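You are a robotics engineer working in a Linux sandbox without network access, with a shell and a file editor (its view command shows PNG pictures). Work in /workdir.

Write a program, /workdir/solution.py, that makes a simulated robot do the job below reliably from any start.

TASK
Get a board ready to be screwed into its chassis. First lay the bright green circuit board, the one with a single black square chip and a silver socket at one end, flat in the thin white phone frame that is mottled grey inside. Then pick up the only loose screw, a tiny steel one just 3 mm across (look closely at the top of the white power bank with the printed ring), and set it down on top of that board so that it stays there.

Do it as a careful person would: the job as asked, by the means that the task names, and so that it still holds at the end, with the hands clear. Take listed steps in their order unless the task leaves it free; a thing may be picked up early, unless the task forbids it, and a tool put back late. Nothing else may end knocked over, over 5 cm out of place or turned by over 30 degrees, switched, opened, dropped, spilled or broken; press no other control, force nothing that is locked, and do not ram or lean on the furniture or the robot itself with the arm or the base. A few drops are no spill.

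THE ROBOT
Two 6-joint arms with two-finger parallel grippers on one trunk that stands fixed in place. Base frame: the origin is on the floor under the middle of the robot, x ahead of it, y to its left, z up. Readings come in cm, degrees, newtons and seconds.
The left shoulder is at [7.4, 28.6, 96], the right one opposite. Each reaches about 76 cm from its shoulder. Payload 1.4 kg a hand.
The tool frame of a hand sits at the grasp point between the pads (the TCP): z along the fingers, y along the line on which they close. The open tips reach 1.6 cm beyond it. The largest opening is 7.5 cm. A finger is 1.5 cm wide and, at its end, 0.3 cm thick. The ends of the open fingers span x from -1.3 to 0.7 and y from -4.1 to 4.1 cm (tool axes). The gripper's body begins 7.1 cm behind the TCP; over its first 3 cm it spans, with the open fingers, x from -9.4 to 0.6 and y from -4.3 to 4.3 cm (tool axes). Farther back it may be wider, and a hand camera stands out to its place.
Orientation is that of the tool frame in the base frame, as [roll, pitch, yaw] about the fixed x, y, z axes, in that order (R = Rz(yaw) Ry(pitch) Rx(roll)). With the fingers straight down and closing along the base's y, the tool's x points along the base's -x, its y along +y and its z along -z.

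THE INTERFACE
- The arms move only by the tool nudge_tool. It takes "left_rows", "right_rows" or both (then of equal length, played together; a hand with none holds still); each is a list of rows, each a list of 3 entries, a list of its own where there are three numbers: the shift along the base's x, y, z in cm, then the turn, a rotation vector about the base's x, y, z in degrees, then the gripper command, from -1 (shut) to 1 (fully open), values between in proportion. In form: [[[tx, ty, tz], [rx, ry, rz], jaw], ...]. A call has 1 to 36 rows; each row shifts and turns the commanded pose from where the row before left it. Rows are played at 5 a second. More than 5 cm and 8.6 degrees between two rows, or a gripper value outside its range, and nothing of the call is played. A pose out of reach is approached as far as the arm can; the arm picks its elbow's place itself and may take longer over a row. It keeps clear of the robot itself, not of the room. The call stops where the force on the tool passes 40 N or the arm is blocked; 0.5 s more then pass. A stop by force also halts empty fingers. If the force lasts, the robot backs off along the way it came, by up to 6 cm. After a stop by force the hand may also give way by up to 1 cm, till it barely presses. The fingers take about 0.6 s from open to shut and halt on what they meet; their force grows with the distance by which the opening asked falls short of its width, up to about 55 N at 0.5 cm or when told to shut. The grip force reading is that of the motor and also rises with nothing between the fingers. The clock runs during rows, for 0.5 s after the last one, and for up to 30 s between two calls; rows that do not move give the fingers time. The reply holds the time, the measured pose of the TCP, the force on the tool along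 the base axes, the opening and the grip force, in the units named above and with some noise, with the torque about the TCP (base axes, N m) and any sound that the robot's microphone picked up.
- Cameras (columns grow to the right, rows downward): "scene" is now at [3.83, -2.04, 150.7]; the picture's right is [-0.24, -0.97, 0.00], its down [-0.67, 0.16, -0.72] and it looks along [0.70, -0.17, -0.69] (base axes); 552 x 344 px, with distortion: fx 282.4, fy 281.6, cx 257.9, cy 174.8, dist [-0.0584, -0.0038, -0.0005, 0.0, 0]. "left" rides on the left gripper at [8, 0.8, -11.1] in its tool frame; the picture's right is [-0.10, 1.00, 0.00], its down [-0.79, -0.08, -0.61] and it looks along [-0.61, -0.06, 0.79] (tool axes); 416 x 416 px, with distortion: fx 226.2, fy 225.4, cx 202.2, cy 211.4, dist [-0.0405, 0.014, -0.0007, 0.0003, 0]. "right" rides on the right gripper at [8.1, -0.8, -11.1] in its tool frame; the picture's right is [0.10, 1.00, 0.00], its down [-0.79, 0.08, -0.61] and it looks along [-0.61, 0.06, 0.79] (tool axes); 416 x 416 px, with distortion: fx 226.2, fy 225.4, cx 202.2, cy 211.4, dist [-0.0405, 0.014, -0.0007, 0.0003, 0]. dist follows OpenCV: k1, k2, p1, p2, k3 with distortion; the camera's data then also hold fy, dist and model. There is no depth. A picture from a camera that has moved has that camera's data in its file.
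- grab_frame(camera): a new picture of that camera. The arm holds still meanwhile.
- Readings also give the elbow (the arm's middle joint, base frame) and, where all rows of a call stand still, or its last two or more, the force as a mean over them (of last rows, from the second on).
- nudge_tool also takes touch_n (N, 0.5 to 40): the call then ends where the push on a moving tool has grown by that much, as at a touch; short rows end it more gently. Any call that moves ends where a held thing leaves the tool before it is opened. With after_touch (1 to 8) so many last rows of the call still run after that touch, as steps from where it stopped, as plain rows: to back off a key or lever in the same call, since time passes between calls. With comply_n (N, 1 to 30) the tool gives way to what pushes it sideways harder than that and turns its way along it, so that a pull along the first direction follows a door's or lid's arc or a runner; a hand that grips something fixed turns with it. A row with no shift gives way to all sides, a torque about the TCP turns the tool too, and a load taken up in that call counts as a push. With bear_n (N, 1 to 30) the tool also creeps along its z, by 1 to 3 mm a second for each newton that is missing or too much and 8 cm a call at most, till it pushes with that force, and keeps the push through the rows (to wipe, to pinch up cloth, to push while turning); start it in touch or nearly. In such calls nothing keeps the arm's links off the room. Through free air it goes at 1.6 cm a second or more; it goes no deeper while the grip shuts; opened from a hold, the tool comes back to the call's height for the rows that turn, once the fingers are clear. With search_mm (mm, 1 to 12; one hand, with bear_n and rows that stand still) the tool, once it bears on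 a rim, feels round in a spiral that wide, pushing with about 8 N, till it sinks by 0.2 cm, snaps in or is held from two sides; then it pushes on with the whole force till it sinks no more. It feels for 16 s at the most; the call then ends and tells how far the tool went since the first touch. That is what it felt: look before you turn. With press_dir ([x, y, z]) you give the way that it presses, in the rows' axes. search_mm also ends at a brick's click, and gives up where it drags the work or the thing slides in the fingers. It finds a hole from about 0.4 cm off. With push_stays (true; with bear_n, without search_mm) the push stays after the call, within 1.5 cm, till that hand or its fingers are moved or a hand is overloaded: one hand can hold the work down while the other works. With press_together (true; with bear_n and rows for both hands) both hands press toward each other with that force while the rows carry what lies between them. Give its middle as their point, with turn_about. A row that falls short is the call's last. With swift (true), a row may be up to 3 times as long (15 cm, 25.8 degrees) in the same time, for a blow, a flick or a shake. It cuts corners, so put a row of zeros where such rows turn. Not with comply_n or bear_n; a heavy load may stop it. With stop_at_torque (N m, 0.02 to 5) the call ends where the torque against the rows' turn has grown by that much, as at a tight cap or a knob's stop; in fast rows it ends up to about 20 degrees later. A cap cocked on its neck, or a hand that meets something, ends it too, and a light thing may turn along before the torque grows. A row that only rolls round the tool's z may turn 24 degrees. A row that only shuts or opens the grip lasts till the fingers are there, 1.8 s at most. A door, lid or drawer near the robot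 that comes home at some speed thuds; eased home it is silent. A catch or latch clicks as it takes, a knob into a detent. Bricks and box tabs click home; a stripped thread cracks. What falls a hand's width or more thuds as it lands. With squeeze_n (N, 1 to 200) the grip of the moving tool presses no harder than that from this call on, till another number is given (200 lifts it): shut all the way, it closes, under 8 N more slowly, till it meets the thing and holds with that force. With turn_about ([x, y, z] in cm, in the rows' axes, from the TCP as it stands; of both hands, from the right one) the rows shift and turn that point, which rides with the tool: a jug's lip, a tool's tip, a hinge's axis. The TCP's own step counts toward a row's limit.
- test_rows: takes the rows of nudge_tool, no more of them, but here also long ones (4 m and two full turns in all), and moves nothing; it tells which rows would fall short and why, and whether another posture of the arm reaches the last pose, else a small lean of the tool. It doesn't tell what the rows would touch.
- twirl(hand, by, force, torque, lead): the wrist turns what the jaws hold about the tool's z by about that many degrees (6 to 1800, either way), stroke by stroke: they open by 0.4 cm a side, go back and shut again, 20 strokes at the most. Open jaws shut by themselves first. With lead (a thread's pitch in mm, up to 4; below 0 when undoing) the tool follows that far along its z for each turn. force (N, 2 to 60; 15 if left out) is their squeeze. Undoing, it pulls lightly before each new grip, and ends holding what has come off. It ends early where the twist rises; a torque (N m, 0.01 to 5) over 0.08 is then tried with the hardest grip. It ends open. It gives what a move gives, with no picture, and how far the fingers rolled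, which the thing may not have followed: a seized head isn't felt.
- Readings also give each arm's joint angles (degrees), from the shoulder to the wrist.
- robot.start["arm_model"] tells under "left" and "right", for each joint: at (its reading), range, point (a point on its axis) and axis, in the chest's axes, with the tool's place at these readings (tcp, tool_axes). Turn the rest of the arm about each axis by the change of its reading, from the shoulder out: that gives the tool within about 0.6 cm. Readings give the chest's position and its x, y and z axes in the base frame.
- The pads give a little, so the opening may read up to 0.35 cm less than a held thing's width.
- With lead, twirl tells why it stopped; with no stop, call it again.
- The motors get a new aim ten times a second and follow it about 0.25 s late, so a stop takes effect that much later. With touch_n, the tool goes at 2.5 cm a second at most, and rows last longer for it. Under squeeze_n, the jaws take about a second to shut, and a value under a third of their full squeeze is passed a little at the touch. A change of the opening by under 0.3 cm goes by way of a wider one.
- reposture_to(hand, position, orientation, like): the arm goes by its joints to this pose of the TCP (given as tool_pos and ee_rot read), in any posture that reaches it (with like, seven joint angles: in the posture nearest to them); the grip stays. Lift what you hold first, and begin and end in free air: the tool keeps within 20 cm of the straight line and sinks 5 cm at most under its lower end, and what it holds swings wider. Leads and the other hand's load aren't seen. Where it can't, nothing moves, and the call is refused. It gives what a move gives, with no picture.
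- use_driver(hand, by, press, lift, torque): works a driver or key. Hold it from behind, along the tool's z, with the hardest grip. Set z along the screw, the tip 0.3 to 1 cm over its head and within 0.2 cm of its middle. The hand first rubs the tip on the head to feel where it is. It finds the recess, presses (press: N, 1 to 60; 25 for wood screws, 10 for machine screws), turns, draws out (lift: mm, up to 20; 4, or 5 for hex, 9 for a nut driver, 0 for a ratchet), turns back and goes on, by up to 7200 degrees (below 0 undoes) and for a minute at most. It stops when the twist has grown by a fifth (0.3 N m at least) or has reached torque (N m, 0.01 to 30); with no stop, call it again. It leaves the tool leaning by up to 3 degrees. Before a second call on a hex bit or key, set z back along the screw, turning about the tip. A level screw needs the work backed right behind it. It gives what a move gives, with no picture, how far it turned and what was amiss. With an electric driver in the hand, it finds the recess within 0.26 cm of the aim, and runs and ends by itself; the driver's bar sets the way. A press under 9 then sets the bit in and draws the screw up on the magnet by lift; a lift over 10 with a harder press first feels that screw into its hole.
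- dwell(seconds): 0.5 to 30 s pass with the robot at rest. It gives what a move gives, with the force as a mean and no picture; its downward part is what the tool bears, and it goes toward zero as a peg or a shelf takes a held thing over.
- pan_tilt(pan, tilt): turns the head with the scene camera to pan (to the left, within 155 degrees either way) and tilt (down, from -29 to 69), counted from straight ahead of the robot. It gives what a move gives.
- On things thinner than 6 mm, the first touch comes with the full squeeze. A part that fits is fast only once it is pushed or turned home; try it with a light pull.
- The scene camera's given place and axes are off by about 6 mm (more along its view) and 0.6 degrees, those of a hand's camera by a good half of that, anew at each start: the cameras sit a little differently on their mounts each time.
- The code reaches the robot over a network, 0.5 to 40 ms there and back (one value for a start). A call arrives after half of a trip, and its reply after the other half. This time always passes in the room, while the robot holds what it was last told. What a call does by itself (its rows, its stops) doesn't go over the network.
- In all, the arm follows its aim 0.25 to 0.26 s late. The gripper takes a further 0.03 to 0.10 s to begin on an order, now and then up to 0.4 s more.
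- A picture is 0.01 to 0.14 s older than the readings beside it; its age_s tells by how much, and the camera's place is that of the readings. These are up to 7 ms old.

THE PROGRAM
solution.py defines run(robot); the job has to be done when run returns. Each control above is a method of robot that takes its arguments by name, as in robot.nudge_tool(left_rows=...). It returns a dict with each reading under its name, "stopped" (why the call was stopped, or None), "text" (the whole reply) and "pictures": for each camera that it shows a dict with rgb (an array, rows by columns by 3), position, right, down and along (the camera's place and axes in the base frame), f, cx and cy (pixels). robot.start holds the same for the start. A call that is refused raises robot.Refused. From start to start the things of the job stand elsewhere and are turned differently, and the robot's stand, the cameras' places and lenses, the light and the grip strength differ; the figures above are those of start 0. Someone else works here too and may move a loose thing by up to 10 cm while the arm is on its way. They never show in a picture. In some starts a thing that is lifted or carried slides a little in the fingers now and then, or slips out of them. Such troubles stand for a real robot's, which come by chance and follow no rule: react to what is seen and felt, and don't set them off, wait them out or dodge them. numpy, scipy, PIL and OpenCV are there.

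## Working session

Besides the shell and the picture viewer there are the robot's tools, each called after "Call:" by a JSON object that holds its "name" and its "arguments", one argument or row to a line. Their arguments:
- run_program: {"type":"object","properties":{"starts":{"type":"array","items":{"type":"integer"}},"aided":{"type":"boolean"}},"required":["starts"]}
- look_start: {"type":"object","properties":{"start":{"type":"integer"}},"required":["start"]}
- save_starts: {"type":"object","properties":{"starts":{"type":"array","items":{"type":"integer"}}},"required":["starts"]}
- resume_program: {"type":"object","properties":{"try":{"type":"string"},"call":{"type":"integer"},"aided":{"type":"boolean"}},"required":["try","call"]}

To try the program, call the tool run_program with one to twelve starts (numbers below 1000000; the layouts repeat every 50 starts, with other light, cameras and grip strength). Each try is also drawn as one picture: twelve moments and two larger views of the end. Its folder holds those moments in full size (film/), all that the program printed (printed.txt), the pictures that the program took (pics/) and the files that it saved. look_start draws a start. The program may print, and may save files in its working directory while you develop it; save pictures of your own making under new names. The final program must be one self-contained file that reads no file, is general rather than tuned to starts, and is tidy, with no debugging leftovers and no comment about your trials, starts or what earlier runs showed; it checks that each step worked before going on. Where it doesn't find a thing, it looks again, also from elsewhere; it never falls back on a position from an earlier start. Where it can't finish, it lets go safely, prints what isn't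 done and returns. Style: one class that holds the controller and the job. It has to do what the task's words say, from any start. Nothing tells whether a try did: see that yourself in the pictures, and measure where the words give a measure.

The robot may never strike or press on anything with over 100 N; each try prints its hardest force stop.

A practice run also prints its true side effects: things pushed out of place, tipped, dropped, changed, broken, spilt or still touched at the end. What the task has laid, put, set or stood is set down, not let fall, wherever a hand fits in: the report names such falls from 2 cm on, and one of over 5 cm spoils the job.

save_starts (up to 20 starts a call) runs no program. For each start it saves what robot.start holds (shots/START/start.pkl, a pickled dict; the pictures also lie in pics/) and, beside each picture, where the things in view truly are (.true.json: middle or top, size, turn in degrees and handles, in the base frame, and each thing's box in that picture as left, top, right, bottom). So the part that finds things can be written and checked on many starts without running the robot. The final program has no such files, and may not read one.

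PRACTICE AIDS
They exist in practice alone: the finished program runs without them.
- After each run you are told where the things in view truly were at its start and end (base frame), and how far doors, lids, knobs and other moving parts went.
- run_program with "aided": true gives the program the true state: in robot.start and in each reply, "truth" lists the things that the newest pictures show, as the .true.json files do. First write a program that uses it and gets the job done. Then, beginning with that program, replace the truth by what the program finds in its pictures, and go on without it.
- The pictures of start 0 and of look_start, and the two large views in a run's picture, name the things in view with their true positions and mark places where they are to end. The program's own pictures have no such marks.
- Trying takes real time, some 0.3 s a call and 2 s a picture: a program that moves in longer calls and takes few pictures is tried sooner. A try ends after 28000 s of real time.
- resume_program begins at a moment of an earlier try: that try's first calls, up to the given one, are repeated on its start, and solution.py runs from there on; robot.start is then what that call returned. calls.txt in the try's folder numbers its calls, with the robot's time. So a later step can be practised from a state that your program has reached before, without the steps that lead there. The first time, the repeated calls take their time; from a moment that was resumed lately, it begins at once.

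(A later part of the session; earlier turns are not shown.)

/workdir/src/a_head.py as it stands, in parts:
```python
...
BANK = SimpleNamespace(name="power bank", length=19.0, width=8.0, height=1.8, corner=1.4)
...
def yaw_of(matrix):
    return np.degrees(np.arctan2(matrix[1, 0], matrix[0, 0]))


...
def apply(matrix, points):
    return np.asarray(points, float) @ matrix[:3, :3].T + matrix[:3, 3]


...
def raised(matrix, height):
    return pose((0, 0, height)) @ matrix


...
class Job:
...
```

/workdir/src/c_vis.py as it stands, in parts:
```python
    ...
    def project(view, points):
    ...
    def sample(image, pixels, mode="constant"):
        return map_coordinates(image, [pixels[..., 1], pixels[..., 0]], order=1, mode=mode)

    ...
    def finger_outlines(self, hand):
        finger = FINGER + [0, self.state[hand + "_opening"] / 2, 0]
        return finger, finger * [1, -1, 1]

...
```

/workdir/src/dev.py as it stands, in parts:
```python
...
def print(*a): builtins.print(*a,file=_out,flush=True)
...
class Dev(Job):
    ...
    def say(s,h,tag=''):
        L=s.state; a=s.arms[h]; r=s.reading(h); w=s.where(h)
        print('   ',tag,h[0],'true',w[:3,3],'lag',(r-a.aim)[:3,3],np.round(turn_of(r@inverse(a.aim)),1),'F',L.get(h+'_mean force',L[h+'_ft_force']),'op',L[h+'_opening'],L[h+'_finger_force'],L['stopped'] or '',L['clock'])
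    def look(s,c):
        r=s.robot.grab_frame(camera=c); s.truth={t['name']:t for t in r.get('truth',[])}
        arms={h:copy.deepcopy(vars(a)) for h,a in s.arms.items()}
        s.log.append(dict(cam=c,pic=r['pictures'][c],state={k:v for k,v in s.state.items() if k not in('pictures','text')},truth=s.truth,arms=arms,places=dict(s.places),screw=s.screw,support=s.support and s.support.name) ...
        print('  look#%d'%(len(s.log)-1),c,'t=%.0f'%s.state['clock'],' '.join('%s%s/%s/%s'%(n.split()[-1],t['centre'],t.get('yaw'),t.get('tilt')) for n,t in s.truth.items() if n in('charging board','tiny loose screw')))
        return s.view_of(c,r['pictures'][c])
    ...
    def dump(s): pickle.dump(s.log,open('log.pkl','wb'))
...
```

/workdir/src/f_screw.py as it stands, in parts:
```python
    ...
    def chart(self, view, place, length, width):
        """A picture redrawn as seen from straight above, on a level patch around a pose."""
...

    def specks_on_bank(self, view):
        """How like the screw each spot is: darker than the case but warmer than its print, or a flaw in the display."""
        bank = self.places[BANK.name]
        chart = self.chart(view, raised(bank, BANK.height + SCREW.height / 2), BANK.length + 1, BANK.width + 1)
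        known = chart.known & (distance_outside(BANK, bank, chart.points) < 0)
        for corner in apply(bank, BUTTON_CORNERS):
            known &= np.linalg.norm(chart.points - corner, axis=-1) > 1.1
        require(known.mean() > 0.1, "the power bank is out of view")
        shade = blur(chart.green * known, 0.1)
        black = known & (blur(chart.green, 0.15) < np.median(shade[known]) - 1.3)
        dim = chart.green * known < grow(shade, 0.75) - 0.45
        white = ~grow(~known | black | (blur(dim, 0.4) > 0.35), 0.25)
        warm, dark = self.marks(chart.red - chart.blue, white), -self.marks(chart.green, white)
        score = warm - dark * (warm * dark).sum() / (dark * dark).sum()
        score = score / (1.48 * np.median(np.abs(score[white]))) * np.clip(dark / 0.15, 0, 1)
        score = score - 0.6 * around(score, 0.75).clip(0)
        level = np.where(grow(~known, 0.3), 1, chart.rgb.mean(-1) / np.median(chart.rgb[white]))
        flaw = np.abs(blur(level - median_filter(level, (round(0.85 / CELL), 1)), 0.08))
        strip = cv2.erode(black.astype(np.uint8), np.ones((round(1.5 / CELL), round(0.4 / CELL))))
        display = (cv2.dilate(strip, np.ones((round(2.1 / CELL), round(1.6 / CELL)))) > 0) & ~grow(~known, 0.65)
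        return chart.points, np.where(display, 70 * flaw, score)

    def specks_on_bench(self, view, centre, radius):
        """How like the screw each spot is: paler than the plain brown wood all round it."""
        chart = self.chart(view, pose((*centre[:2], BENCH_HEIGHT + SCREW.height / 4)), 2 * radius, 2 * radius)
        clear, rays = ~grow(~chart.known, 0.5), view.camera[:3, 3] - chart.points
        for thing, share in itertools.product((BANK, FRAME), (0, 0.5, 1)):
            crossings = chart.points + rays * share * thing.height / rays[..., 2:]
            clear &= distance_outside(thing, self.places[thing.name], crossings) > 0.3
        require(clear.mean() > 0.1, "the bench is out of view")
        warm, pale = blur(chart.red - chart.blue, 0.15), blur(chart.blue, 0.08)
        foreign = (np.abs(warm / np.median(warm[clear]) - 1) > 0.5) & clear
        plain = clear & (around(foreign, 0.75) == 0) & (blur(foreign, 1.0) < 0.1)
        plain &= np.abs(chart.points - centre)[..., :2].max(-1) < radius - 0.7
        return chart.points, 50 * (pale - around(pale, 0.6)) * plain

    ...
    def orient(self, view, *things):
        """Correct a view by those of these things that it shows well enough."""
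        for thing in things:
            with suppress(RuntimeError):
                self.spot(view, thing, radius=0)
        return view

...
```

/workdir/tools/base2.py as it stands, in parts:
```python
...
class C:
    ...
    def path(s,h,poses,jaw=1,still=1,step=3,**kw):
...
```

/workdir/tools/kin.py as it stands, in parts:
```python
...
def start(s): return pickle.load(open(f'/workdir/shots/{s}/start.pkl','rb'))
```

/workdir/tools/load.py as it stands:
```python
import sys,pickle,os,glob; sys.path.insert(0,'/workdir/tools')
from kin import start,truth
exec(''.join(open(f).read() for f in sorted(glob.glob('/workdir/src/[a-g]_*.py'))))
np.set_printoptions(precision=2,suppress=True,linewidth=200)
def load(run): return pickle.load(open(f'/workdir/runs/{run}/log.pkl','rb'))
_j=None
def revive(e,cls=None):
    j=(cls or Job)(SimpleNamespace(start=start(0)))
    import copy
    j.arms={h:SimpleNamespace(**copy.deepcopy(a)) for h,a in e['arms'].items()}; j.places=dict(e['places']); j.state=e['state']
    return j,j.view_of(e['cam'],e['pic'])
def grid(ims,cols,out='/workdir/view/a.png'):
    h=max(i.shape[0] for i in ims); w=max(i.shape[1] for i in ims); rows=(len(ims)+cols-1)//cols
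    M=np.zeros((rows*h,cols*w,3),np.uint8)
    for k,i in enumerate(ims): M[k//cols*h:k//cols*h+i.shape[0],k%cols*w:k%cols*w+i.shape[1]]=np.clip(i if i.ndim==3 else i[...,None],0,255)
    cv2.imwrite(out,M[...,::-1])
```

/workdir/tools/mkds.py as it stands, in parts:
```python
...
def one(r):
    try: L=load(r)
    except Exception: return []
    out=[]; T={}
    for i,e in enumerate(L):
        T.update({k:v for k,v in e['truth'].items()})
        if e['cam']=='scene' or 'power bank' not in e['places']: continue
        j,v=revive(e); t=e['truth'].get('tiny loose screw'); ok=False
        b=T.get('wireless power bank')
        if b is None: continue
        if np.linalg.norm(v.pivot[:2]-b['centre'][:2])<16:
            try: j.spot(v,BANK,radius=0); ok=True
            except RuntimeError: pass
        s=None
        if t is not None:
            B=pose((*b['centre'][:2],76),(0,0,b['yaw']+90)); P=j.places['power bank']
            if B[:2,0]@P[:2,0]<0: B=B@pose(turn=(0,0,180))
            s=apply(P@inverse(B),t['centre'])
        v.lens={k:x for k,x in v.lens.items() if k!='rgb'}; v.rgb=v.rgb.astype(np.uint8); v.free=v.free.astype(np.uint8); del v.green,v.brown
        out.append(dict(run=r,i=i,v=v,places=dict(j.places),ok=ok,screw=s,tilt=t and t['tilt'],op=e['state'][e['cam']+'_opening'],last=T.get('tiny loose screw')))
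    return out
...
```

```bash
cd /workdir; for d in runs/041_*; do echo $d; grep  '^CYCLE\|^EMPTY\|^RuntimeE' $d/out.txt | cut -c7-250 | sed 's/ 0.25 / /; s/cfg //; s/ from /  /; s/was //'; done
```

```text
runs/041_start13
[(0.0, 38.3), (0.0, 36.1)]
bank 0 8 0.27 3 TROUBLE the screw is no longer where it was
bank 0 4 0 8 #11 x -0.12 y -0.12 d 0.01 0.07 0.02 0.00/48 up 0.00/48 put 40 0.00/49  6.7 to 1.6 tilt 116
wood 116 4 0.2 8 TROUBLE the left hand doesn't come down where it should
wood 116 8 0.27 8 TROUBLE the left hand doesn't come down where it should
wood 116 4 0.2 3 TROUBLE creep
runs/041_start19
[(0.0, 42.9), (0.0, 39.4)]
bank 0 8 0.27 3 TROUBLE the screw is no longer where it was
bank 0 4 0 8 #10 x -0.09 y -0.06 d 0.12 -0.10 0.38 0.00/43 up 0.00/43 put 20 0.00/43  0.2 to 10.2 tilt 0
bank 0 4 0.2 8 TROUBLE the left hand can't reach its goal
bank 0 8 0.27 8 #24 x 0.23 y -0.09 d 0.16 -0.03 0.02 0.00/55 up 0.00/55 put 24 0.00/56  10.2 to 0.2 tilt 0
wood 0 4 0.2 3 #39 x 0.14 y -0.06 d -0.01 0.02 -0.01 0.00/32 up 0.00/32 put 20 0.00/32  0.2 to 7.6 tilt 0
wood 0 8 0.27 3 #48 x 0.13 y -0.03 d -0.09 -0.05 -0.02 0.00/41 up 0.00/41 put 36 0.00/41  1.5 to 7.5 tilt 0
wood 0 4 0 8 #54 x 0.15 y 0.11 d -0.02 -0.01 0.00 0.25/10 up 0.25/10 put 20 0.25/9  8.6 to 0.0 tilt 0
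bank 0 4 0.2 8 #60 x 0.31 y 0.11 d 0.02 0.01 0.05 0.00/56 up 0.00/56 put 40 0.00/56  6.6 to 0.3 tilt 0
wood 0 8 0.27 8 #68 x 0.27 y 0.16 d 0.02 -0.03 0.00 0.25/11 up 0.25/10 put 36 0.25/10  7.5 to 0.1 tilt 0
bank 0 4 0.2 3 #74 x 0.22 y 0.12 d 0.01 -0.02 0.04 0.09/4 up 0.09/4 put 32 0.09/5  8.1 to 0.3 tilt 0
wood 0 8 0.27 3 TROUBLE the left hand doesn't come down where it should
wood 0 4 0 8 TROUBLE the left hand doesn't come down where it should
runs/041_start24
[(0.0, 42.2), (0.0, 37.9)]
bank 0 4 0 8 TROUBLE the screw is no longer where it was
bank 0 4 0.2 8 TROUBLE the left hand can't reach its goal
bank 0 8 0.27 8 #13 x 0.38 y -0.00 d 0.19 0.00 0.32 0.00/43 up 0.00/42 put 44 0.00/42  0.3 to 10.7 tilt 0
bank 0 4 0.2 3 TROUBLE the left hand can't reach its goal
bank 0 8 0.27 3 #26 x 0.26 y 0.09 d -0.01 0.02 0.02 0.09/6 up 0.09/4 put 46 0.09/6  10.5 to 0.2 tilt 0
wood 0 4 0 8 #33 x 0.07 y 0.01 d -0.00 -0.01 -0.00 0.22/19 up 0.22/19 put 40 0.22/19  8.3 to 0.1 tilt 0
bank 0 4 0.2 8 #39 x 0.35 y 0.09 d 0.01 -0.03 0.01 0.26/10 up 0.26/10 put 40 0.26/10  8.6 to 0.3 tilt 0
wood 0 8 0.27 8 #45 x 0.27 y -0.12 d 0.07 -0.00 0.05 0.03/13 SLIP  0.4 to 0.6 tilt 0
wood 0 4 0.2 3 #51 x 0.31 y -0.15 d -0.08 0.12 0.01 0.27/6 up 0.27/6 put 20 0.27/6  9.2 to 0.2 tilt 0
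bank 0 8 0.27 3 #59 x 0.46 y 0.04 d 0.00 0.00 0.00 0.00/55 up 0.00/54 put 24 0.00/54  9.5 to 0.3 tilt 0
wood 0 4 0 8 TROUBLE the left hand doesn't come down where it should
runs/041_start28
[(0.0, 42.4), (0.0, 42.0)]
bank 0 4 0.2 8 TROUBLE the screw is no longer where it was
eError: the screw is no longer where it was
eError: the screw is nowhere to be seen
runs/041_start29
[(0.0, 43.2), (0.0, 40.5)]
bank 0 4 0 8 TROUBLE the left hand can't reach its goal
bank 0 4 0.2 8 TROUBLE the left hand can't reach its goal
bank 0 8 0.27 8 #13 x 0.32 y 0.06 d 0.05 0.03 0.11 0.00/44 up 0.00/43 put 46 0.00/44  0.4 to 8.4 tilt 0
bank 0 4 0.2 3 TROUBLE the left hand can't reach its goal
bank 0 8 0.27 3 #22 x 0.44 y 0.09 d -0.08 -0.06 0.09 0.00/35 up 0.00/35 put 36 0.00/35  7.8 to 0.3 tilt 0
wood 0 4 0 8 #28 x 0.04 y 0.02 d 0.00 -0.01 0.00 0.00/44 up 0.00/43 put 46 0.00/43  0.1 to 9.1 tilt 0
wood 0 4 0.2 8 #41 x 0.21 y -0.02 d -0.01 -0.03 -0.02 0.00/44 up 0.00/44 put 32 0.00/44  0.2 to 8.7 tilt 0
wood 0 8 0.27 8 TROUBLE the left hand doesn't come down where it should
runs/041_start5
[(0.0, 43.0), (0.0, 41.1)]
bank 0 4 0.2 3 #6 x 0.21 y -0.00 d 0.10 0.04 0.11 0.00/43 up 0.00/43 put 46 0.00/44  0.8 to 9.4 tilt 0
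bank 0 8 0.27 3 #12 x 0.24 y -0.03 d -0.02 0.03 -0.00 0.07/8 up 0.07/9 put 44 0.07/9  9.2 to 0.3 tilt 0
wood 0 4 0 8 #18 x 0.08 y 0.06 d 0.06 0.02 0.13 0.07/9 up 0.07/10 put 20 0.07/9  9.0 to 0.3 tilt 0
bank 0 4 0.2 8 #25 x 0.15 y 0.02 d -0.01 -0.03 0.02 0.00/56 up 0.00/55 put 20 0.00/55  8.8 to 0.5 tilt 0
wood 0 8 0.27 8 #32 x 0.34 y 0.03 d 0.00 -0.02 0.00 0.25/8 up 0.25/8 put 36 0.25/8  10.0 to 0.1 tilt 0
bank 0 4 0.2 3 #39 x 0.16 y 0.13 d 0.01 -0.01 0.02 0.11/2 up 0.11/2 put 20 0.11/2  10.4 to 0.1 tilt 0
wood 0 8 0.27 3 #45 x 0.39 y -0.08 d -0.01 -0.02 -0.00 0.25/8 up 0.25/7 put 44 0.25/7  9.8 to 0.1 tilt 0
bank 0 4 0 8 #51 x -0.02 y -0.10 d -0.01 -0.00 -0.01 0.00/55 up 0.00/55 put 32 0.00/55  8.6 to 0.6 tilt 0
wood 0 4 0.2 8 #56 x 0.30 y -0.06 d 0.00 0.01 0.00 0.25/12 SLIP LOST
```

```bash
cd /workdir && sh() { awk -v n="look#$2 " 'index($0,n){f=NR} {a[NR]=$0} END{for(i=f-11;i<f;i++)print a[i]}' runs/041_start$1/out.txt | grep -v "look#\|specks" | cut -c1-190; echo; }; sh 29 28; sh 29 41; sh 19 39; sh 19 10; sh 24 13; sh 24 39
```

```text
    sighted miss [-0.92 -0.22 -0.56]
    poised l true [45.32  9.52 76.78] lag [-0.07  0.01 -0.46] [0.2 0.6 0.1] F [4.8, -1.8, -0.4] op 3.02 0.1  221.3
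    trace z-floor/aim-floor 1.41/0.80 1.15/0.45 1.15/0.10 1.10/-0.25 1.39/0.64
    down l true [45.06  9.6  76.63] lag [ 0.2  -0.14  0.75] [-0.3 -0.3 -0.1] F [-6.2, 3.7, 1.2] op 3.02 0.1  226.3
    spot power bank [53.6   9.66 76.  ] 88.7 err [-0.44  0.47  0.    0.24] q [27.7 53.3 71.9 50.4 90.3 -0.1]
    sighted miss [-0.11  0.   -0.9 ]
    landed miss [ 0.04 -0.02  0.91] [-0.4 -0.  -0. ] l true [45.19  9.5  76.95] lag [ 0.21 -0.14  0.52] [-0.2 -0.3  0. ] F [-2.2, 1.8, 0.9] op 3.02 0.1  227.2
    jaw 0.9 l true [45.19  9.52 76.92] lag [ 0.21 -0.12  0.49] [-0.2 -0.3  0. ] F [-3.72, 1.96, 0.84] op 0.96 0.1  229.7
    jaw 0.0 l true [45.19  9.51 76.92] lag [ 0.21 -0.13  0.49] [-0.2 -0.3  0. ] F [-3.81, 1.75, 0.65] op 0.0 43.5  231.0

    sighted miss [ 0.36 -0.03 -0.24]
    poised l true [46.02  9.01 77.1 ] lag [-0.17 -0.16 -0.14] [ 0.2  0.8 -0.1] F [-0.7, 0.0, -0.9] op 3.02 0.0  370.4
    trace z-floor/aim-floor 1.68/0.80 1.21/0.45 0.88/0.10 0.73/-0.25 0.71/-0.60 0.91/0.24
    down l true [45.39  9.3  76.15] lag [ 0.1  -0.15  0.67] [ 0.   0.1 -0.1] F [-5.4, 3.8, 0.6] op 3.02 0.0  376.3
    spot power bank [53.2   9.44 76.  ] 89.2 err [-1.15 -0.89  0.   -0.15] q [28.1 57.8 64.  56.9 90.6  0.3]
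    sighted miss [-0.   -0.03 -0.36]
    landed miss [-0.03 -0.01  0.36] [ 0.6  1.2 -0.1] l true [45.35  9.22 76.4 ] lag [ 0.04 -0.12  0.44] [-0.1 -0.1 -0.1] F [-1.6, 1.0, 0.2] op 3.02 0.1  377.2
    jaw 0.9 l true [45.38  9.21 76.56] lag [ 0.07 -0.13  0.6 ] [-0.1  0.1 -0. ] F [-5.15, 2.94, 0.69] op 0.9 0.1  379.8
    jaw 0.0 l true [45.36  9.19 76.54] lag [ 0.05 -0.15  0.58] [-0.1  0.1 -0. ] F [-6.74, 3.86, 0.8] op 0.0 43.9  380.9

    sighted miss [ 0.22 -0.    0.99]
    poised l true [40.11  7.5  76.8 ] lag [-0.28  0.06 -0.44] [-0.3  0.2  0.2] F [-0.3, 0.7, -0.3] op 3.0 0.0  310.5
    trace z-floor/aim-floor 0.83/0.80 0.58/0.45 0.25/0.10 -0.10/-0.15
    down l true [39.52  7.92 75.14] lag [-0.05 -0.05  0.04] [-0.5 -0.4  0.2] F [-5.7, 3.0, 1.8] op 3.0 0.1  314.6
    sighted miss [ 0.1  -0.05  1.  ]
    landed miss [-0.06 -0.02 -1.  ] [0.5 1.  0.2] l true [39.49  7.86 75.04] lag [ 0.04 -0.1   0.07] [-0.3 -0.2  0.1] F [-0.4, -0.6, 1.5] op 3.0 0.1  315.6
    jaw 0.9 l true [39.46  7.86 75.01] lag [ 0.01 -0.1   0.04] [-0.3 -0.2  0.1] F [0.87, -0.73, 1.21] op 1.0 0.1  318.0
    jaw 0.0 l true [39.46  7.88 75.  ] lag [ 0.02 -0.08  0.03] [-0.2 -0.2  0.2] F [0.41, -0.51, 1.2] op 0.0 32.3  319.3

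    sighted miss [-0.51 -0.09 -0.52]
    poised l true [48.75  3.48 79.14] lag [-0.01 -0.04  0.09] [-0.1  0.1  0.3] F [-0.1, 0.2, -0.4] op 2.96 0.0  55.7
    trace z-floor/aim-floor 1.31/0.80 1.27/0.45 1.24/0.10 1.22/-0.25 1.37/0.70
    down l true [48.5   3.57 78.41] lag [ 0.13 -0.14  0.67] [-0.4 -0.6 -0.1] F [-6.9, 4.1, 0.7] op 2.96 0.0  60.8
    spot power bank [48.06  9.51 76.  ] 90.5 err [ 1.51 -0.47  0.    0.44] q [31.3 72.2 32.1 70.8 88.4  0. ]
    sighted miss [-0.07 -0.07 -0.5 ]
    landed miss [-0.01 -0.07  0.5 ] [-0.3 -0.3  0.1] l true [48.58  3.55 78.34] lag [ 0.15 -0.06  0.17] [-0.2 -0.3  0.1] F [6.3, -4.6, 0.5] op 2.96 0.0  61.7
    jaw 0.9 l true [48.48  3.62 78.34] lag [0.06 0.   0.17] [-0.3 -0.   0.2] F [-3.8, 2.08, 0.24] op 0.94 0.1  63.2
    jaw 0.0 l true [48.54  3.48 78.72] lag [ 0.11 -0.14  0.55] [-0.4 -0.5  0.1] F [4.87, -2.86, 0.96] op 0.0 43.0  64.5

    sighted miss [-0.49 -0.18 -0.44]
    poised l true [50.83  5.55 78.88] lag [-0.08  0.01 -0.21] [ 0.1  0.3 -0.2] F [-3.7, 1.5, -0.1] op 3.04 0.1  65.9
    trace z-floor/aim-floor 1.44/0.80 1.30/0.45 1.26/0.10 1.25/-0.25 1.29/0.72
    down l true [50.67  5.59 78.37] lag [ 0.16 -0.15  0.57] [-0.1 -0.4 -0.1] F [0.5, -1.0, 1.2] op 3.04 0.2  70.9
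    spot power bank [48.21  9.93 76.  ] 89.2 err [ 0.76 -2.45  0.    0.49] q [28.1 72.5 31.3 69.7 88.4 -0.3]
    sighted miss [-0.19  0.05 -0.5 ]
    landed miss [ 0.13 -0.01  0.52] [ 0.1 -0.4 -0.3] l true [50.69  5.59 78.4 ] lag [ 0.09 -0.03  0.24] [-0.2 -0.2 -0. ] F [0.6, -0.4, 0.2] op 3.04 0.1  71.8
    jaw 0.9 l true [50.66  5.56 78.56] lag [ 0.06 -0.07  0.4 ] [-0.2 -0.1 -0. ] F [1.49, -0.65, 0.6] op 0.88 0.1  73.4
    jaw 0.0 l true [50.82  5.47 78.88] lag [ 0.22 -0.16  0.72] [-0.4 -0.6 -0. ] F [0.74, -0.1, 1.27] op 0.0 42.6  74.7

    sighted miss [-0.22  0.19 -0.3 ]
    poised l true [49.16 10.06 78.5 ] lag [-0.19  0.04 -0.55] [0.2 0.8 0. ] F [2.6, -1.5, -1.8] op 3.04 0.1  263.8
    trace z-floor/aim-floor 1.19/0.80 1.09/0.45 1.07/0.10 1.05/-0.25 1.09/0.56
    down l true [49.08 10.06 78.13] lag [ 0.19 -0.09  0.54] [-0.2 -0.6  0. ] F [3.9, -1.7, 3.1] op 3.04 0.0  268.7
    spot power bank [48.1  10.38 76.  ] 88.8 err [ 3.25 -2.86  0.    0.2 ] q [23.3 63.5 49.6 64.  85.7 -1.2]
    sighted miss [-0.1   0.06 -0.31]
    landed miss [0.1  0.02 0.32] [-0.2 -0.3 -0.1] l true [49.07 10.05 78.16] lag [ 0.06 -0.04  0.24] [-0.1 -0.1 -0. ] F [-4.9, 2.0, 0.4] op 3.04 0.0  269.7
    jaw 0.9 l true [49.14 10.05 78.16] lag [ 0.14 -0.04  0.24] [-0.1 -0.2  0.1] F [-4.6, 2.14, 0.65] op 0.9 0.0  272.2
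    jaw 0.0 l true [49.14 10.02 78.17] lag [ 0.14 -0.07  0.25] [-0.1 -0.2  0. ] F [-5.51, 2.56, 0.17] op 0.26 9.7  273.6
```

```bash
cd /workdir && cat > /tmp/q.py <<'EOF'
import sys,re; sys.path.insert(0,'/workdir/tools')
from load import *
ims=[]
for r,i in [(29,28),(29,41),(19,39),(19,48),(19,10),(24,13),(24,39),(19,54),(5,32),(24,33)]:
    L=load('041_start%d'%r); e=L[i-1]; j,v=revive(e); px=j.project(v,apply(v.hand,[0.1,0,0])); Z=4.5; n=35; M=np.float32([[Z,0,Z*(n-px[0])],[0,Z,Z*(n-px[1])]])
    im=cv2.warpAffine(v.rgb,M,(int(2*n*Z),int(2*n*Z)),flags=cv2.INTER_CUBIC); im=np.ascontiguousarray((im.clip(0)/np.percentile(im,95))**.7*230).clip(0,255).astype(np.uint8)
    for f in j.finger_outlines('left'): cv2.polylines(im,[np.round((j.project(v,apply(v.hand,f))-px+n)*Z).astype(np.int32)],False,(255,0,0),1)
    cv2.putText(im,'%d/%d'%(r,i),(2,15),0,.5,(0,0,255)); ims.append(im)
grid(ims,5)
EOF
python3 /tmp/q.py
```

```text
(no output)
```

View /workdir/view/a.png

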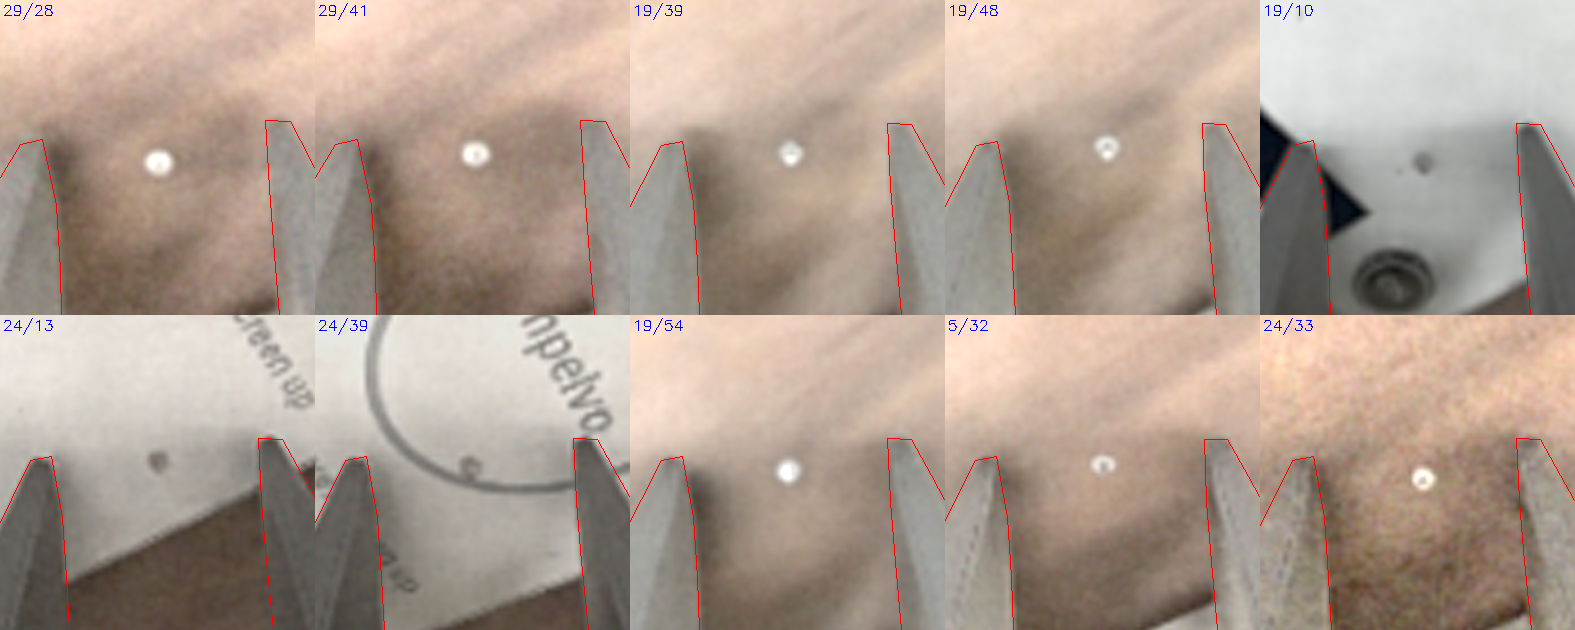

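```bash
cd /workdir && sh() { awk -v k=$2 '{a[NR]=$0} /come down where/{c++; if(c==k)f=NR} END{for(i=f-44;i<f;i++)print a[i]}' runs/041_start$1/out.txt | grep  "sighted\|trace\|spot" | cut -c1-130; echo; }; sh 13 1; sh 19 1; sh 24 1; sh 29 1; grep -B3 -A22 "CYCLE" runs/041_start28/out.txt | cut -c1-170 | grep -v "look#.*/0$" | head -40
```

```text
    spot power bank [47.86 14.66 76.  ] 91.2 err [2.93 2.95 0.   0.14] q [25.6 39.2 92.5 36.1 88.3 -0.6]
    trace z-floor/aim-floor 2.66/0.80 2.80/2.24
    spot power bank [48.3 14.7 76. ] 91.4 err [2.84 2.15 0.   0.36] q [25.9 38.7 95.2 35.7 88.7 -0.4]
    sighted miss [-2.07 -0.2  -2.11]
    trace z-floor/aim-floor 1.30/0.80 1.25/0.45 1.20/0.10 1.26/0.80
    spot power bank [48.45 14.87 76.  ] 91.8 err [2.6  2.04 0.   0.43] q [25.  39.2 99.1 34.1 88.2 -1. ]
    sighted miss [ 1.15  0.24 -0.64]
    trace z-floor/aim-floor 2.21/0.80 2.38/1.80
    spot power bank [48.34 14.82 76.  ] 91.8 err [2.5  2.02 0.   0.44] q [25.3 40.  94.3 37.4 88.6 -0.7]
    sighted miss [-1.22  0.09 -1.71]
    trace z-floor/aim-floor 1.36/0.80 1.31/0.45 1.29/0.10 1.33/0.88
    spot power bank [48.34 14.71 76.  ] 91.6 err [2.66 2.04 0.   0.4 ] q [25.8 40.1 97.4 35.  88.4 -0.7]
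    sighted miss [ 0.67 -0.1  -0.61]
    trace z-floor/aim-floor 1.31/0.80 1.27/0.45 1.30/0.10 1.41/0.89
    spot power bank [48.4  14.87 76.  ] 91.9 err [2.48 1.98 0.   0.44] q [25.5 40.6 96.2 35.8 88.5 -0.3]
    sighted miss [ 0.27 -0.05 -0.71]
    trace z-floor/aim-floor 2.13/0.80 2.27/1.71
    spot power bank [48.33 14.82 76.  ] 91.8 err [2.62 2.02 0.   0.4 ] q [25.5 40.3 94.4 37.1 88.7 -0.4]
    sighted miss [-1.13  0.   -1.48]

    spot power bank [48.14  9.5  76.  ] 89.8 err [ 1.73 -1.02  0.    0.33] q [32.2 40.7 90.5 37.4 86.1  0.3]
    spot power bank [48.11  9.43 76.  ] 89.9 err [ 1.63 -0.92  0.    0.49] q [32.7 42.6 86.6 38.  87.6  0.2]
    trace z-floor/aim-floor 2.80/0.80 2.92/2.34
    spot power bank [48.16  9.52 76.  ] 90.1 err [ 1.58 -0.97  0.    0.48] q [32.9 43.8 86.7 37.9 88.3  0. ]
    sighted miss [-2.79 -0.16 -1.73]
    trace z-floor/aim-floor 1.20/0.80 1.17/0.45 1.14/0.10 1.14/-0.25 1.19/0.72
    sighted miss [ 1.7   0.12 -0.67]
    trace z-floor/aim-floor 1.23/0.80 1.19/0.45 1.17/0.10 1.15/-0.25 1.21/0.71
    sighted miss [ 0.15 -0.14 -0.46]
    trace z-floor/aim-floor 1.44/0.80 1.35/0.45 1.31/0.10 1.34/0.86
    sighted miss [-0.13 -0.18 -0.51]
    trace z-floor/aim-floor 1.45/0.80 1.21/0.45 1.18/0.10 1.16/-0.25 1.23/0.72
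    sighted miss [ 0.14  0.03 -0.48]
    trace z-floor/aim-floor 1.78/0.80 1.69/0.45 1.62/1.24
    sighted miss [-0.57 -0.12 -0.71]

    spot power bank [48.63 10.18 76.  ] 89.4 err [ 0.27 -3.24  0.    0.42] q [32.1 40.6 90.1 41.9 87.7 -0.4]
    spot power bank [48.53  9.74 76.  ] 89.1 err [ 0.49 -3.27  0.    0.41] q [32.2 44.3 83.3 45.5 87.7 -0.5]
    trace z-floor/aim-floor 1.22/0.80 1.20/0.45 1.18/0.10 1.21/0.76
    sighted miss [-0.29 -0.04 -0.41]
    trace z-floor/aim-floor 1.20/0.80 1.19/0.45 1.18/0.10 1.24/0.76
    sighted miss [-0.35 -0.06 -0.43]
    trace z-floor/aim-floor 1.20/0.80 1.18/0.45 1.17/0.10 1.21/0.75
    sighted miss [ 0.13  0.04 -0.45]
    trace z-floor/aim-floor 1.20/0.80 1.19/0.45 1.18/0.10 1.23/0.76
    sighted miss [-0.31  0.02 -0.4 ]
    trace z-floor/aim-floor 1.18/0.80 1.18/0.45 1.17/0.10 1.20/0.75
    sighted miss [ 0.13 -0.06 -0.43]
    trace z-floor/aim-floor 1.20/0.80 1.19/0.45 1.18/0.10 1.27/0.76
    sighted miss [ 0.14  0.03 -0.45]

    spot power bank [52.73  9.47 76.  ] 89.5 err [-0.84 -0.93  0.   -0.71] q [27.8 50.2 70.7 49.6 89.9 -0.1]
    trace z-floor/aim-floor 1.57/0.80 1.22/0.45 0.77/0.10 0.38/-0.25 0.18/-0.60 0.17/-0.80 0.17/-1.00 0.18/-0.29
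    spot power bank [52.57  9.17 76.  ] 89.1 err [-0.91 -0.9   0.   -0.71] q [27.7 52.6 74.4 48.4 90.2  0.1]
    sighted miss [1.09 0.17 0.4 ]
    trace z-floor/aim-floor 1.53/0.80 1.41/0.45 0.82/0.10 0.40/-0.25 0.19/-0.60 0.16/-0.80 0.14/-1.00 0.15/-1.20 0.20/-0.32
    spot power bank [52.61  9.18 76.  ] 89.4 err [-1.14 -0.8   0.   -0.71] q [27.9 54.3 71.1 49.8 90.4  0.3]
    sighted miss [0.3  0.05 0.52]
    trace z-floor/aim-floor 1.57/0.80 1.05/0.45 0.58/0.10 0.29/-0.25 0.16/-0.54 0.15/-0.74 0.15/-0.94 0.14/-1.14 0.28/-0.33
    spot power bank [52.66  9.24 76.  ] 89.5 err [-1.15 -0.8   0.   -0.71] q [28.  54.9 69.3 50.5 90.5  0.2]
    sighted miss [-0.46 -0.09  0.46]
    trace z-floor/aim-floor 1.42/0.80 0.99/0.45 0.68/0.10 0.25/-0.25 0.18/-0.50 0.16/-0.70 0.16/-0.90 0.15/-1.10 0.22/-0.32
    spot power bank [52.65  9.23 76.  ] 89.3 err [-1.02 -0.86  0.   -0.71] q [27.8 54.  70.8 49.5 90.4  0.1]
    sighted miss [-0.36  0.06  0.37]
    trace z-floor/aim-floor 1.48/0.80 1.07/0.45 0.84/0.10 0.54/-0.25 0.17/-0.60 0.17/-0.80 0.15/-1.00 0.15/-1.20 0.23/-0.31
    spot power bank [52.65  9.26 76.  ] 89.3 err [-1.   -0.87  0.   -0.71] q [28.  52.6 74.  48.4 90.3  0.2]
    sighted miss [ 0.81 -0.09  0.37]
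    trace z-floor/aim-floor 1.49/0.80 0.98/0.45 0.66/0.10 0.34/-0.25 0.17/-0.59 0.17/-0.79 0.17/-0.99 0.12/-1.19 0.38/-0.35
    spot power bank [52.63  9.14 76.  ] 89.4 err [-1.12 -0.81  0.   -0.71] q [27.9 54.6 69.4 50.8 90.3  0.1]
    sighted miss [-0.58 -0.06  0.21]

    spot power bank [48.3   9.49 76.  ] 86.5 err [ 2.21 -1.59  0.    0.  ] q [23.5 50.  65.8 53.6 90.2  0. ]
    specks bank 3.7@[47.7  7.3] 3.4@[48.6  0.7] 3.4@[50.1  9.8]
CYCLE bank was 0 cfg 4 0.2 0.25 8 TROUBLE the screw is no longer where it was
    spot power bank [48.39  9.1  76.  ] 86.2 err [ 1.82 -1.13  0.   -0.31] q [25.8 38.7 76.9 49.1 94.1 22.1]
    spot power bank [47.9   9.63 76.  ] 86.3 err [ 0.91  1.75  0.   -0.53] q [ 25.9  40.7  86.3  21.2 100.2  20.7]
    specks bank 4.7@[49.2 11.6] 3.7@[50.6 14.4] 2.2@[49.2  7.3]
    spot power bank [48.31  9.07 76.  ] 86.2 err [ 1.74 -0.99  0.   -0.36] q [26.7 35.  83.4 44.1 97.4 22.1]
    spot power bank [48.56  9.26 76.  ] 85.5 err [ 1.68  1.01  0.   -0.32] q [29.9 44.2 81.2 22.5 97.5 15.2]
    specks bank 3.5@[51.2 14.4] 3.2@[45.3  7.5] 3.1@[46.7  7.2]
    spot power bank [48.46  9.31 76.  ] 86.6 err [ 1.88 -1.12  0.   -0.32] q [26.3 38.3 77.9 48.  95.1 21.1]
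    specks bank 3.9@[49.2 11.9] 3.2@[46.  8.] 2.7@[49.9 12.7]
    spot power bank [48.24  9.15 76.  ] 86.0 err [ 1.94 -0.77  0.   -0.3 ] q [22.5 36.5 84.5 42.2 87.8  0.1]
    spot frame [ 59.12 -13.37  76.  ] 18.1 err [ 2.48  1.71  0.   -0.32] q [22.5 36.5 84.5 42.2 87.8  0.1]
    specks wood 1.7@[55.2 17.6] 0.7@[42.2 12.5] 0.5@[42.4 17.2]
    spot power bank [48.33  8.26 76.  ] 86.3 err [ 1.88  1.13  0.   -0.24] q [ 29.9  14.3 117.3  28.4  88.6   0.2]
    specks wood 2.6@[37.3 18. ] 2.0@[42.7 16.4] 1.8@[41.  10.8]
```

```bash
cd /workdir && grep -n "screw\[" runs/041_start28/out.txt | cut -c1-150; grep "specks\|look#" runs/041_start28/out.txt | grep -A1 look | grep -v "^--" | paste - - | sed 's/board\[.*\]\/20.0\/0//' | cut -c1-120; cat > /tmp/q.py <<'EOF'
import sys,re; sys.path.insert(0,'/workdir/tools')
from load import *
L=load('041_start28'); ims=[]
for i in (2,5,6,7,8):
    j,v=revive(L[i]); j.support=None; j.orient(v,BANK); b=j.places[BANK.name]
    c=j.chart(v,raised(b,BANK.height+.15),BANK.length+4,BANK.width+6)
    ims+= [cv2.resize(c.rgb,None,fx=1.6,fy=1.6)]
grid(ims,2)
EOF
python3 /tmp/q.py
```

```text
10:  look#2 left t=22 board[43.9, -26.6, 76.3]/20.0/0 screw[47.9, 11.9, 77.9]/-90.0/0
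21:  look#5 left t=30 board[43.9, -26.6, 76.3]/20.0/0 screw[50.1, 2.9, 77.9]/-89.0/0
26:  look#7 left t=35 board[43.9, -26.6, 76.3]/20.0/0 screw[50.1, 2.9, 77.9]/-89.0/0
31:  look#9 left t=40 board[43.9, -26.6, 76.3]/20.0/0 screw[50.1, 2.9, 77.9]/-89.0/0
48:  look#14 left t=55 board[43.9, -26.6, 76.3]/20.0/0 screw[50.1, 2.9, 77.9]/-89.0/0
57:  look#17 left t=66 board[43.9, -26.6, 76.3]/20.0/0 screw[50.1, 2.9, 77.9]/-89.0/0
  look#0 scene t=13 
  look#2 left t=22  screw[47.9, 11.9, 77.9]/-90.0/0	    specks bank 23.8@[48.1 11.7] 3.8@[51.2  9.8] 3.2@[45.8  7.8]
  look#3 left t=26 	    specks bank 3.7@[47.7  7.3] 3.4@[48.6  0.7] 3.4@[50.1  9.8]
  look#4 left t=28  screw[50.1, 2.9, 77.9]/-89.0/0
    specks bank 4.7@[49.2 11.6] 3.7@[50.6 14.4] 2.2@[49.2  7.3]	  look#6 left t=33 
  look#7 left t=35  screw[50.1, 2.9, 77.9]/-89.0/0	    specks bank 3.5@[51.2 14.4] 3.2@[45.3  7.5] 3.1@[46.7  7.2]
  look#8 left t=38  screw[50.1, 2.9, 77.9]/-89.0/0
    specks bank 3.9@[49.2 11.9] 3.2@[46.  8.] 2.7@[49.9 12.7]	  look#10 left t=42 
    specks wood 1.7@[55.2 17.6] 0.7@[42.2 12.5] 0.5@[42.4 17.2]	  look#11 left t=45 
    specks wood 2.6@[37.3 18. ] 2.0@[42.7 16.4] 1.8@[41.  10.8]	  look#12 left t=49 
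    specks wood 1.5@[48.  -4.4] 1.1@[54.9  4.5] 1.0@[43.6 -3.8]	  look#13 left t=52 
    specks wood 1.8@[52.7 19.3] 1.8@[51.4 20.6] 1.4@[53.  21.6]	  look#14 left t=55  screw[50.1, 2.9, 77.9]/-89.0/0
    specks wood 2.4@[60.4  6.1] 1.8@[62.7 17.4] 1.7@[65.7  5.9]	  look#15 left t=58 
    specks wood 1.7@[35.5  4. ] 1.5@[40.5  7.1] 1.5@[38.1  3.8]	  look#16 left t=61 
    specks wood 1.4@[44.2 20.7] 1.3@[36.5 23.4] 1.1@[40.  16.7]	  look#17 left t=66  screw[50.1, 2.9, 77.9]/-89.0/0
    specks wood 2.1@[61.   5.7] 1.6@[53.7 -0.9] 1.5@[59.7  1.4]	  look#18 left t=70 
    specks wood 1.9@[64.9 22.9] 1.1@[54.7 19.1] 1.1@[56.1 24.9]	  look#19 right t=80 
    specks wood 1.5@[53.4 -4.7] 1.4@[ 46.8 -12.1] 1.4@[ 47.9 -11.4]	  look#20 right t=82 
    specks wood 1.6@[ 61.2 -16.1] 1.3@[ 64.  -16.8] 1.0@[61.7 -4.7]	  look#21 left t=95 
    specks wood -0.0@[62.9 -7.2] 0.0@[62.9 -7.2] 0.0@[62.9 -7.2]	  look#22 right t=109 
    specks wood 1.7@[ 73.  -12.6] 1.2@[ 64.6 -16.3] 1.0@[ 70.8 -12.3]	  look#23 right t=113 
    specks wood 1.6@[ 51.9 -28.4] 1.4@[ 45.5 -19.7] 0.9@[ 43.4 -21.9]	  look#24 right t=116 
    specks wood 1.8@[ 58.2 -20.6] 1.6@[ 60.2 -24.5] 1.2@[ 66.2 -16.4]	  look#25 right t=118 
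    specks wood 1.6@[ 64.7 -20.7] 1.5@[ 69.6 -24.7] 1.2@[ 74.6 -24.9]	
```

View /workdir/view/a.png

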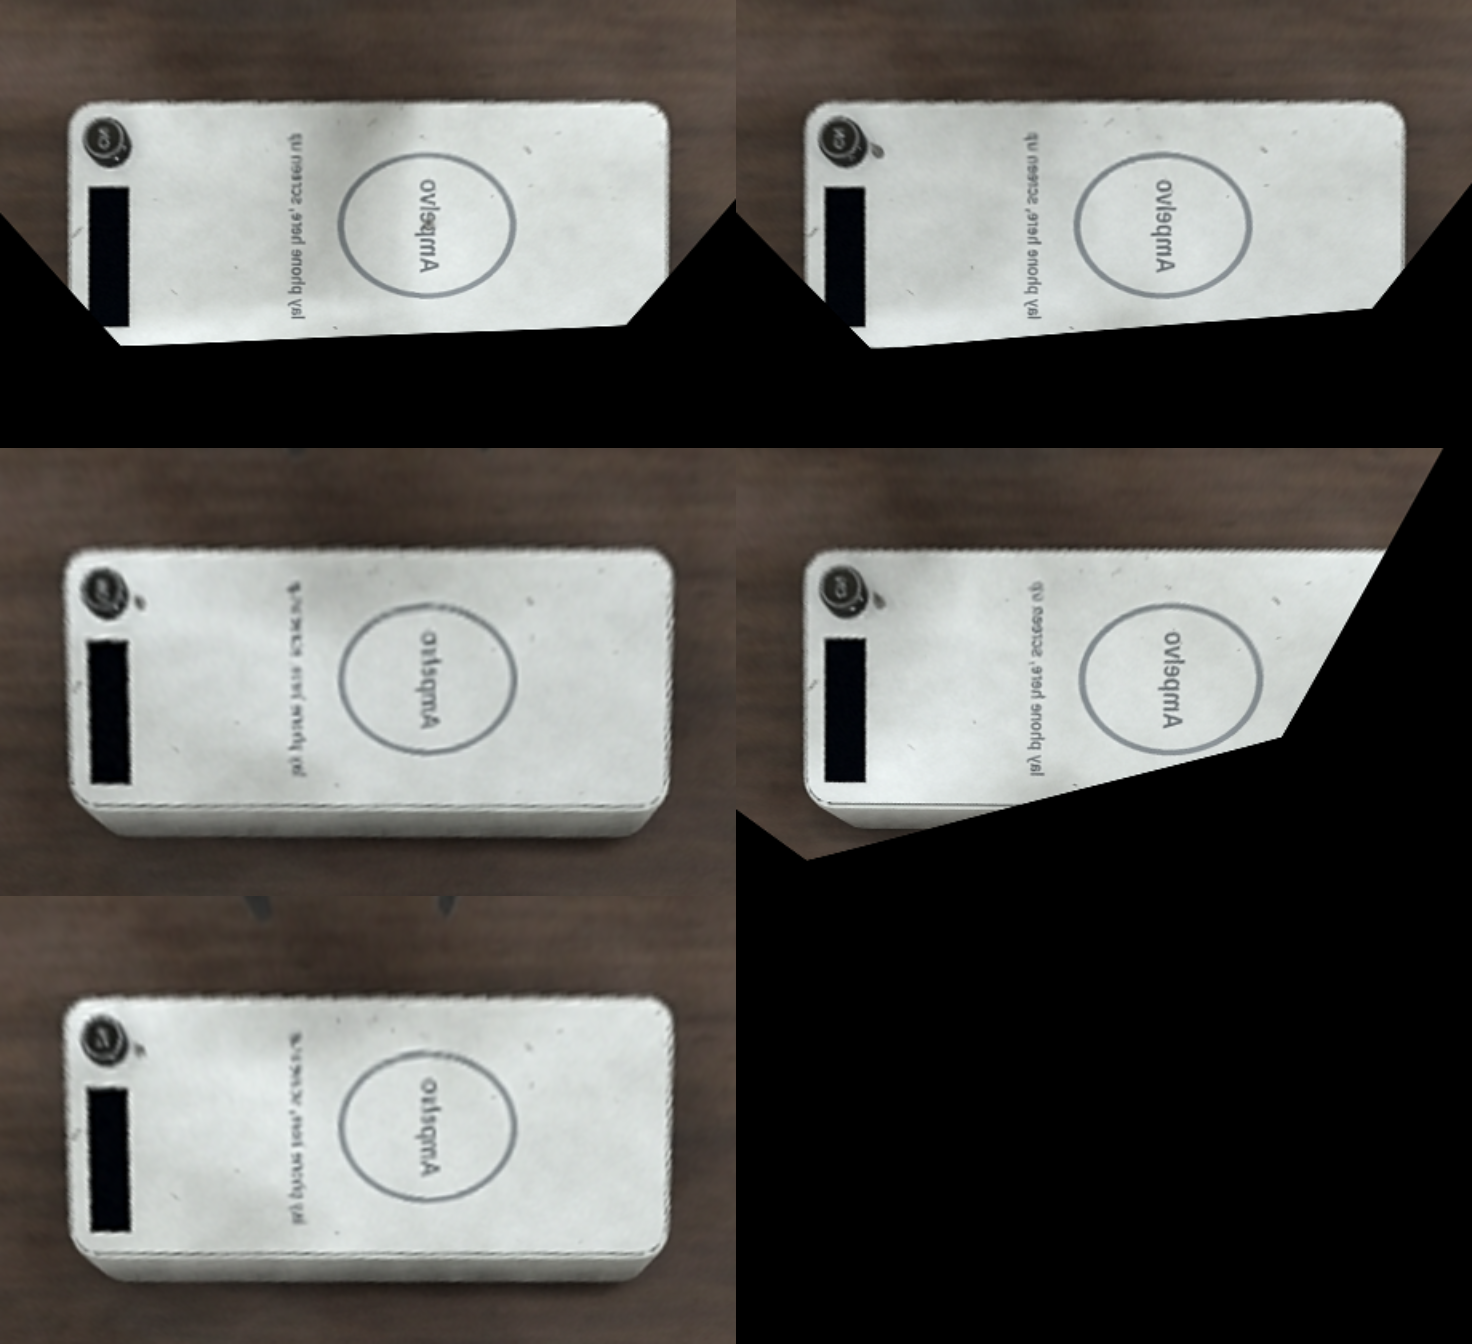

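```bash
cd /workdir && cat > /tmp/mk.py <<'EOF'
import sys,re; sys.path.insert(0,'/workdir/tools')
from load import *
# bank views with the screw's true place known (same truth before and after), fingers open
out=[]
for d in sorted(glob.glob('/workdir/runs/0[34]*_*')):
    r=d.split('/')[-1]
    if r[:3] not in('030','031','033','039','040','041'): continue
    try: L=load(r)
    except Exception: continue
    o=open(d+'/out.txt').read().splitlines(); last=None; idx=[]
    for l in o:
        m=re.match(r'  look#(\d+)',l)
        if m: last=int(m[1])
        if l.startswith('    specks bank'): idx.append(last)
    T=[(i,e['truth']['tiny loose screw']['centre']) for i,e in enumerate(L) if 'tiny loose screw' in e['truth']]; n={}
    for i in idx:
        a=[t for k,t in T if k<=i][-1:]; b=[t for k,t in T if k>=i][:1]
        if not(a and b) or np.abs(np.subtract(a,b)).max()>.15 or L[i]['state'][L[i]['cam']+'_opening']<2: continue
        key=tuple(a[0]); n[key]=n.get(key,0)+1
        if n[key]>5: continue
        B=[e['truth']['wireless power bank'] for e in L[:i+1] if 'wireless power bank' in e['truth']][-1]
        j,v=revive(L[i]); j.support=None; j.orient(v,BANK); b=j.places[BANK.name]; rel=np.array(a[0])-B['centre']
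        s=1 if yaw_of(b)>0 else -1
        for k in('green','brown','lens'): 
            if k!='lens': delattr(v,k)
        v.lens={k:x for k,x in v.lens.items() if k!='rgb'}; v.rgb=v.rgb.astype(np.uint8); v.free=v.free.astype(np.uint8)
        out.append((r,i,v,b,apply(b,(s*rel[1],-s*rel[0],1.95)),rel[:2].round(1)))
pickle.dump(out,open('/tmp/bankviews.pkl','wb')); print(len(out)); print(sorted({(o[0],tuple(o[5].tolist())) for o in out if o[5][1]<-3.5}))
EOF
python3 /tmp/mk.py
```

```text
289
[('030_start21', (0.9, -7.4)), ('030_start22', (-2.3, -6.6)), ('030_start22', (-2.3, -6.5)), ('030_start35', (0.6, -4.9)), ('033_start12', (-0.4, -7.0)), ('033_start29', (10.4, -19.7)), ('039_start28', (-1.8, -6.6)), ('040_start25', (-1.7, -5.7)), ('040_start28', (1.8, -6.2)), ('040_start28', (2.0, -6.1)), ('041_start13', (-0.5, -5.3)), ('041_start19', (0.8, -6.2)), ('041_start19', (0.9, -6.6)), ('041_start24', (2.4, -4.6)), ('041_start24', (2.5, -4.5)), ('041_start28', (2.2, -7.1)), ('041_start5', (-4.1, -7.5))]
```

```bash
cd /workdir && cat > /tmp/q.py <<'EOF'
import sys,re,inspect,textwrap; sys.path.insert(0,'/workdir/tools')
from load import *
V=pickle.load(open('/tmp/bankviews.pkl','rb')); src=open('/workdir/src/f_screw.py').read(); src=textwrap.dedent(src[src.index('    def specks_on_bank'):src.index('    def specks_on_bench')])
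j=Job(SimpleNamespace(start=start(0)))
def ev(name,*subs):
    s=src
    for a,b in subs: assert a in s,a; s=s.replace(a,b)
    g=dict(globals()); exec(s,g); R=[]
    for r,i,v,b,T,rel in V:
        if abs(rel).max()>9 or abs(rel[0])>4: continue
        v.rgb=v.rgb.astype(np.float32); v.free=v.free.astype(np.float32); j.places={BANK.name:b}
        try: P,S=g['specks_on_bank'](j,v)
        except RuntimeError: continue
        D=np.linalg.norm((P-T)[...,:2],axis=-1); vis=j.sample(v.free,j.project(v,T)[None])[0]>.9
        R.append(((S*(D<.5)).max() if vis else np.nan,(S*(D>.9)).max(),rel[1]<-4,r=='041_start28' and rel[1]<-4,v.hand[2,3]<78.8))
    R=np.array(R,float); f=R[:,4]==0; m=R[:,2]==1
    print(name,'| free views: nominal p10/50',np.nanpercentile(R[f&~m,0],[10,50]),'moved',np.nanpercentile(R[f&m,0],[10,25,50]),'button',R[R[:,3]==1,0],'FP>6',(R[f,1]>6).sum(),'>9',(R[f,1]>9).sum(),'of',f.sum(),'| touch FP>6',(R[~f,1]>6).sum(),'of',(~f).sum())
ev('base')
ev('.85',('> 1.1','> 0.85'))
ev('.65',('> 1.1','> 0.65'))
ev('.65 g.15',('> 1.1','> 0.65'),('> 0.35), 0.25)','> 0.35), 0.15)'))
ev('.55',('> 1.1','> 0.55'))
EOF
python3 /tmp/q.py
```

```text
base | free views: nominal p10/50 [ 8.83 19.28] moved [ 4.53 15.77 22.5 ] button [-0.    0.45   nan] FP>6 26 >9 6 of 167 | touch FP>6 44 of 112
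.85 | free views: nominal p10/50 [ 8.87 19.38] moved [ 6.62 15.77 22.64] button [0.21 5.68  nan] FP>6 26 >9 6 of 167 | touch FP>6 44 of 112
.65 | free views: nominal p10/50 [ 8.93 19.36] moved [ 9.84 16.81 23.37] button [23.63 24.06   nan] FP>6 26 >9 6 of 167 | touch FP>6 45 of 112
.65 g.15 | free views: nominal p10/50 [ 9.05 19.44] moved [ 9.91 17.24 23.45] button [35.95 38.9    nan] FP>6 28 >9 5 of 167 | touch FP>6 54 of 112
.55 | free views: nominal p10/50 [ 8.98 19.36] moved [ 9.84 16.82 23.38] button [23.67 24.08   nan] FP>6 27 >9 6 of 167 | touch FP>6 46 of 112
```

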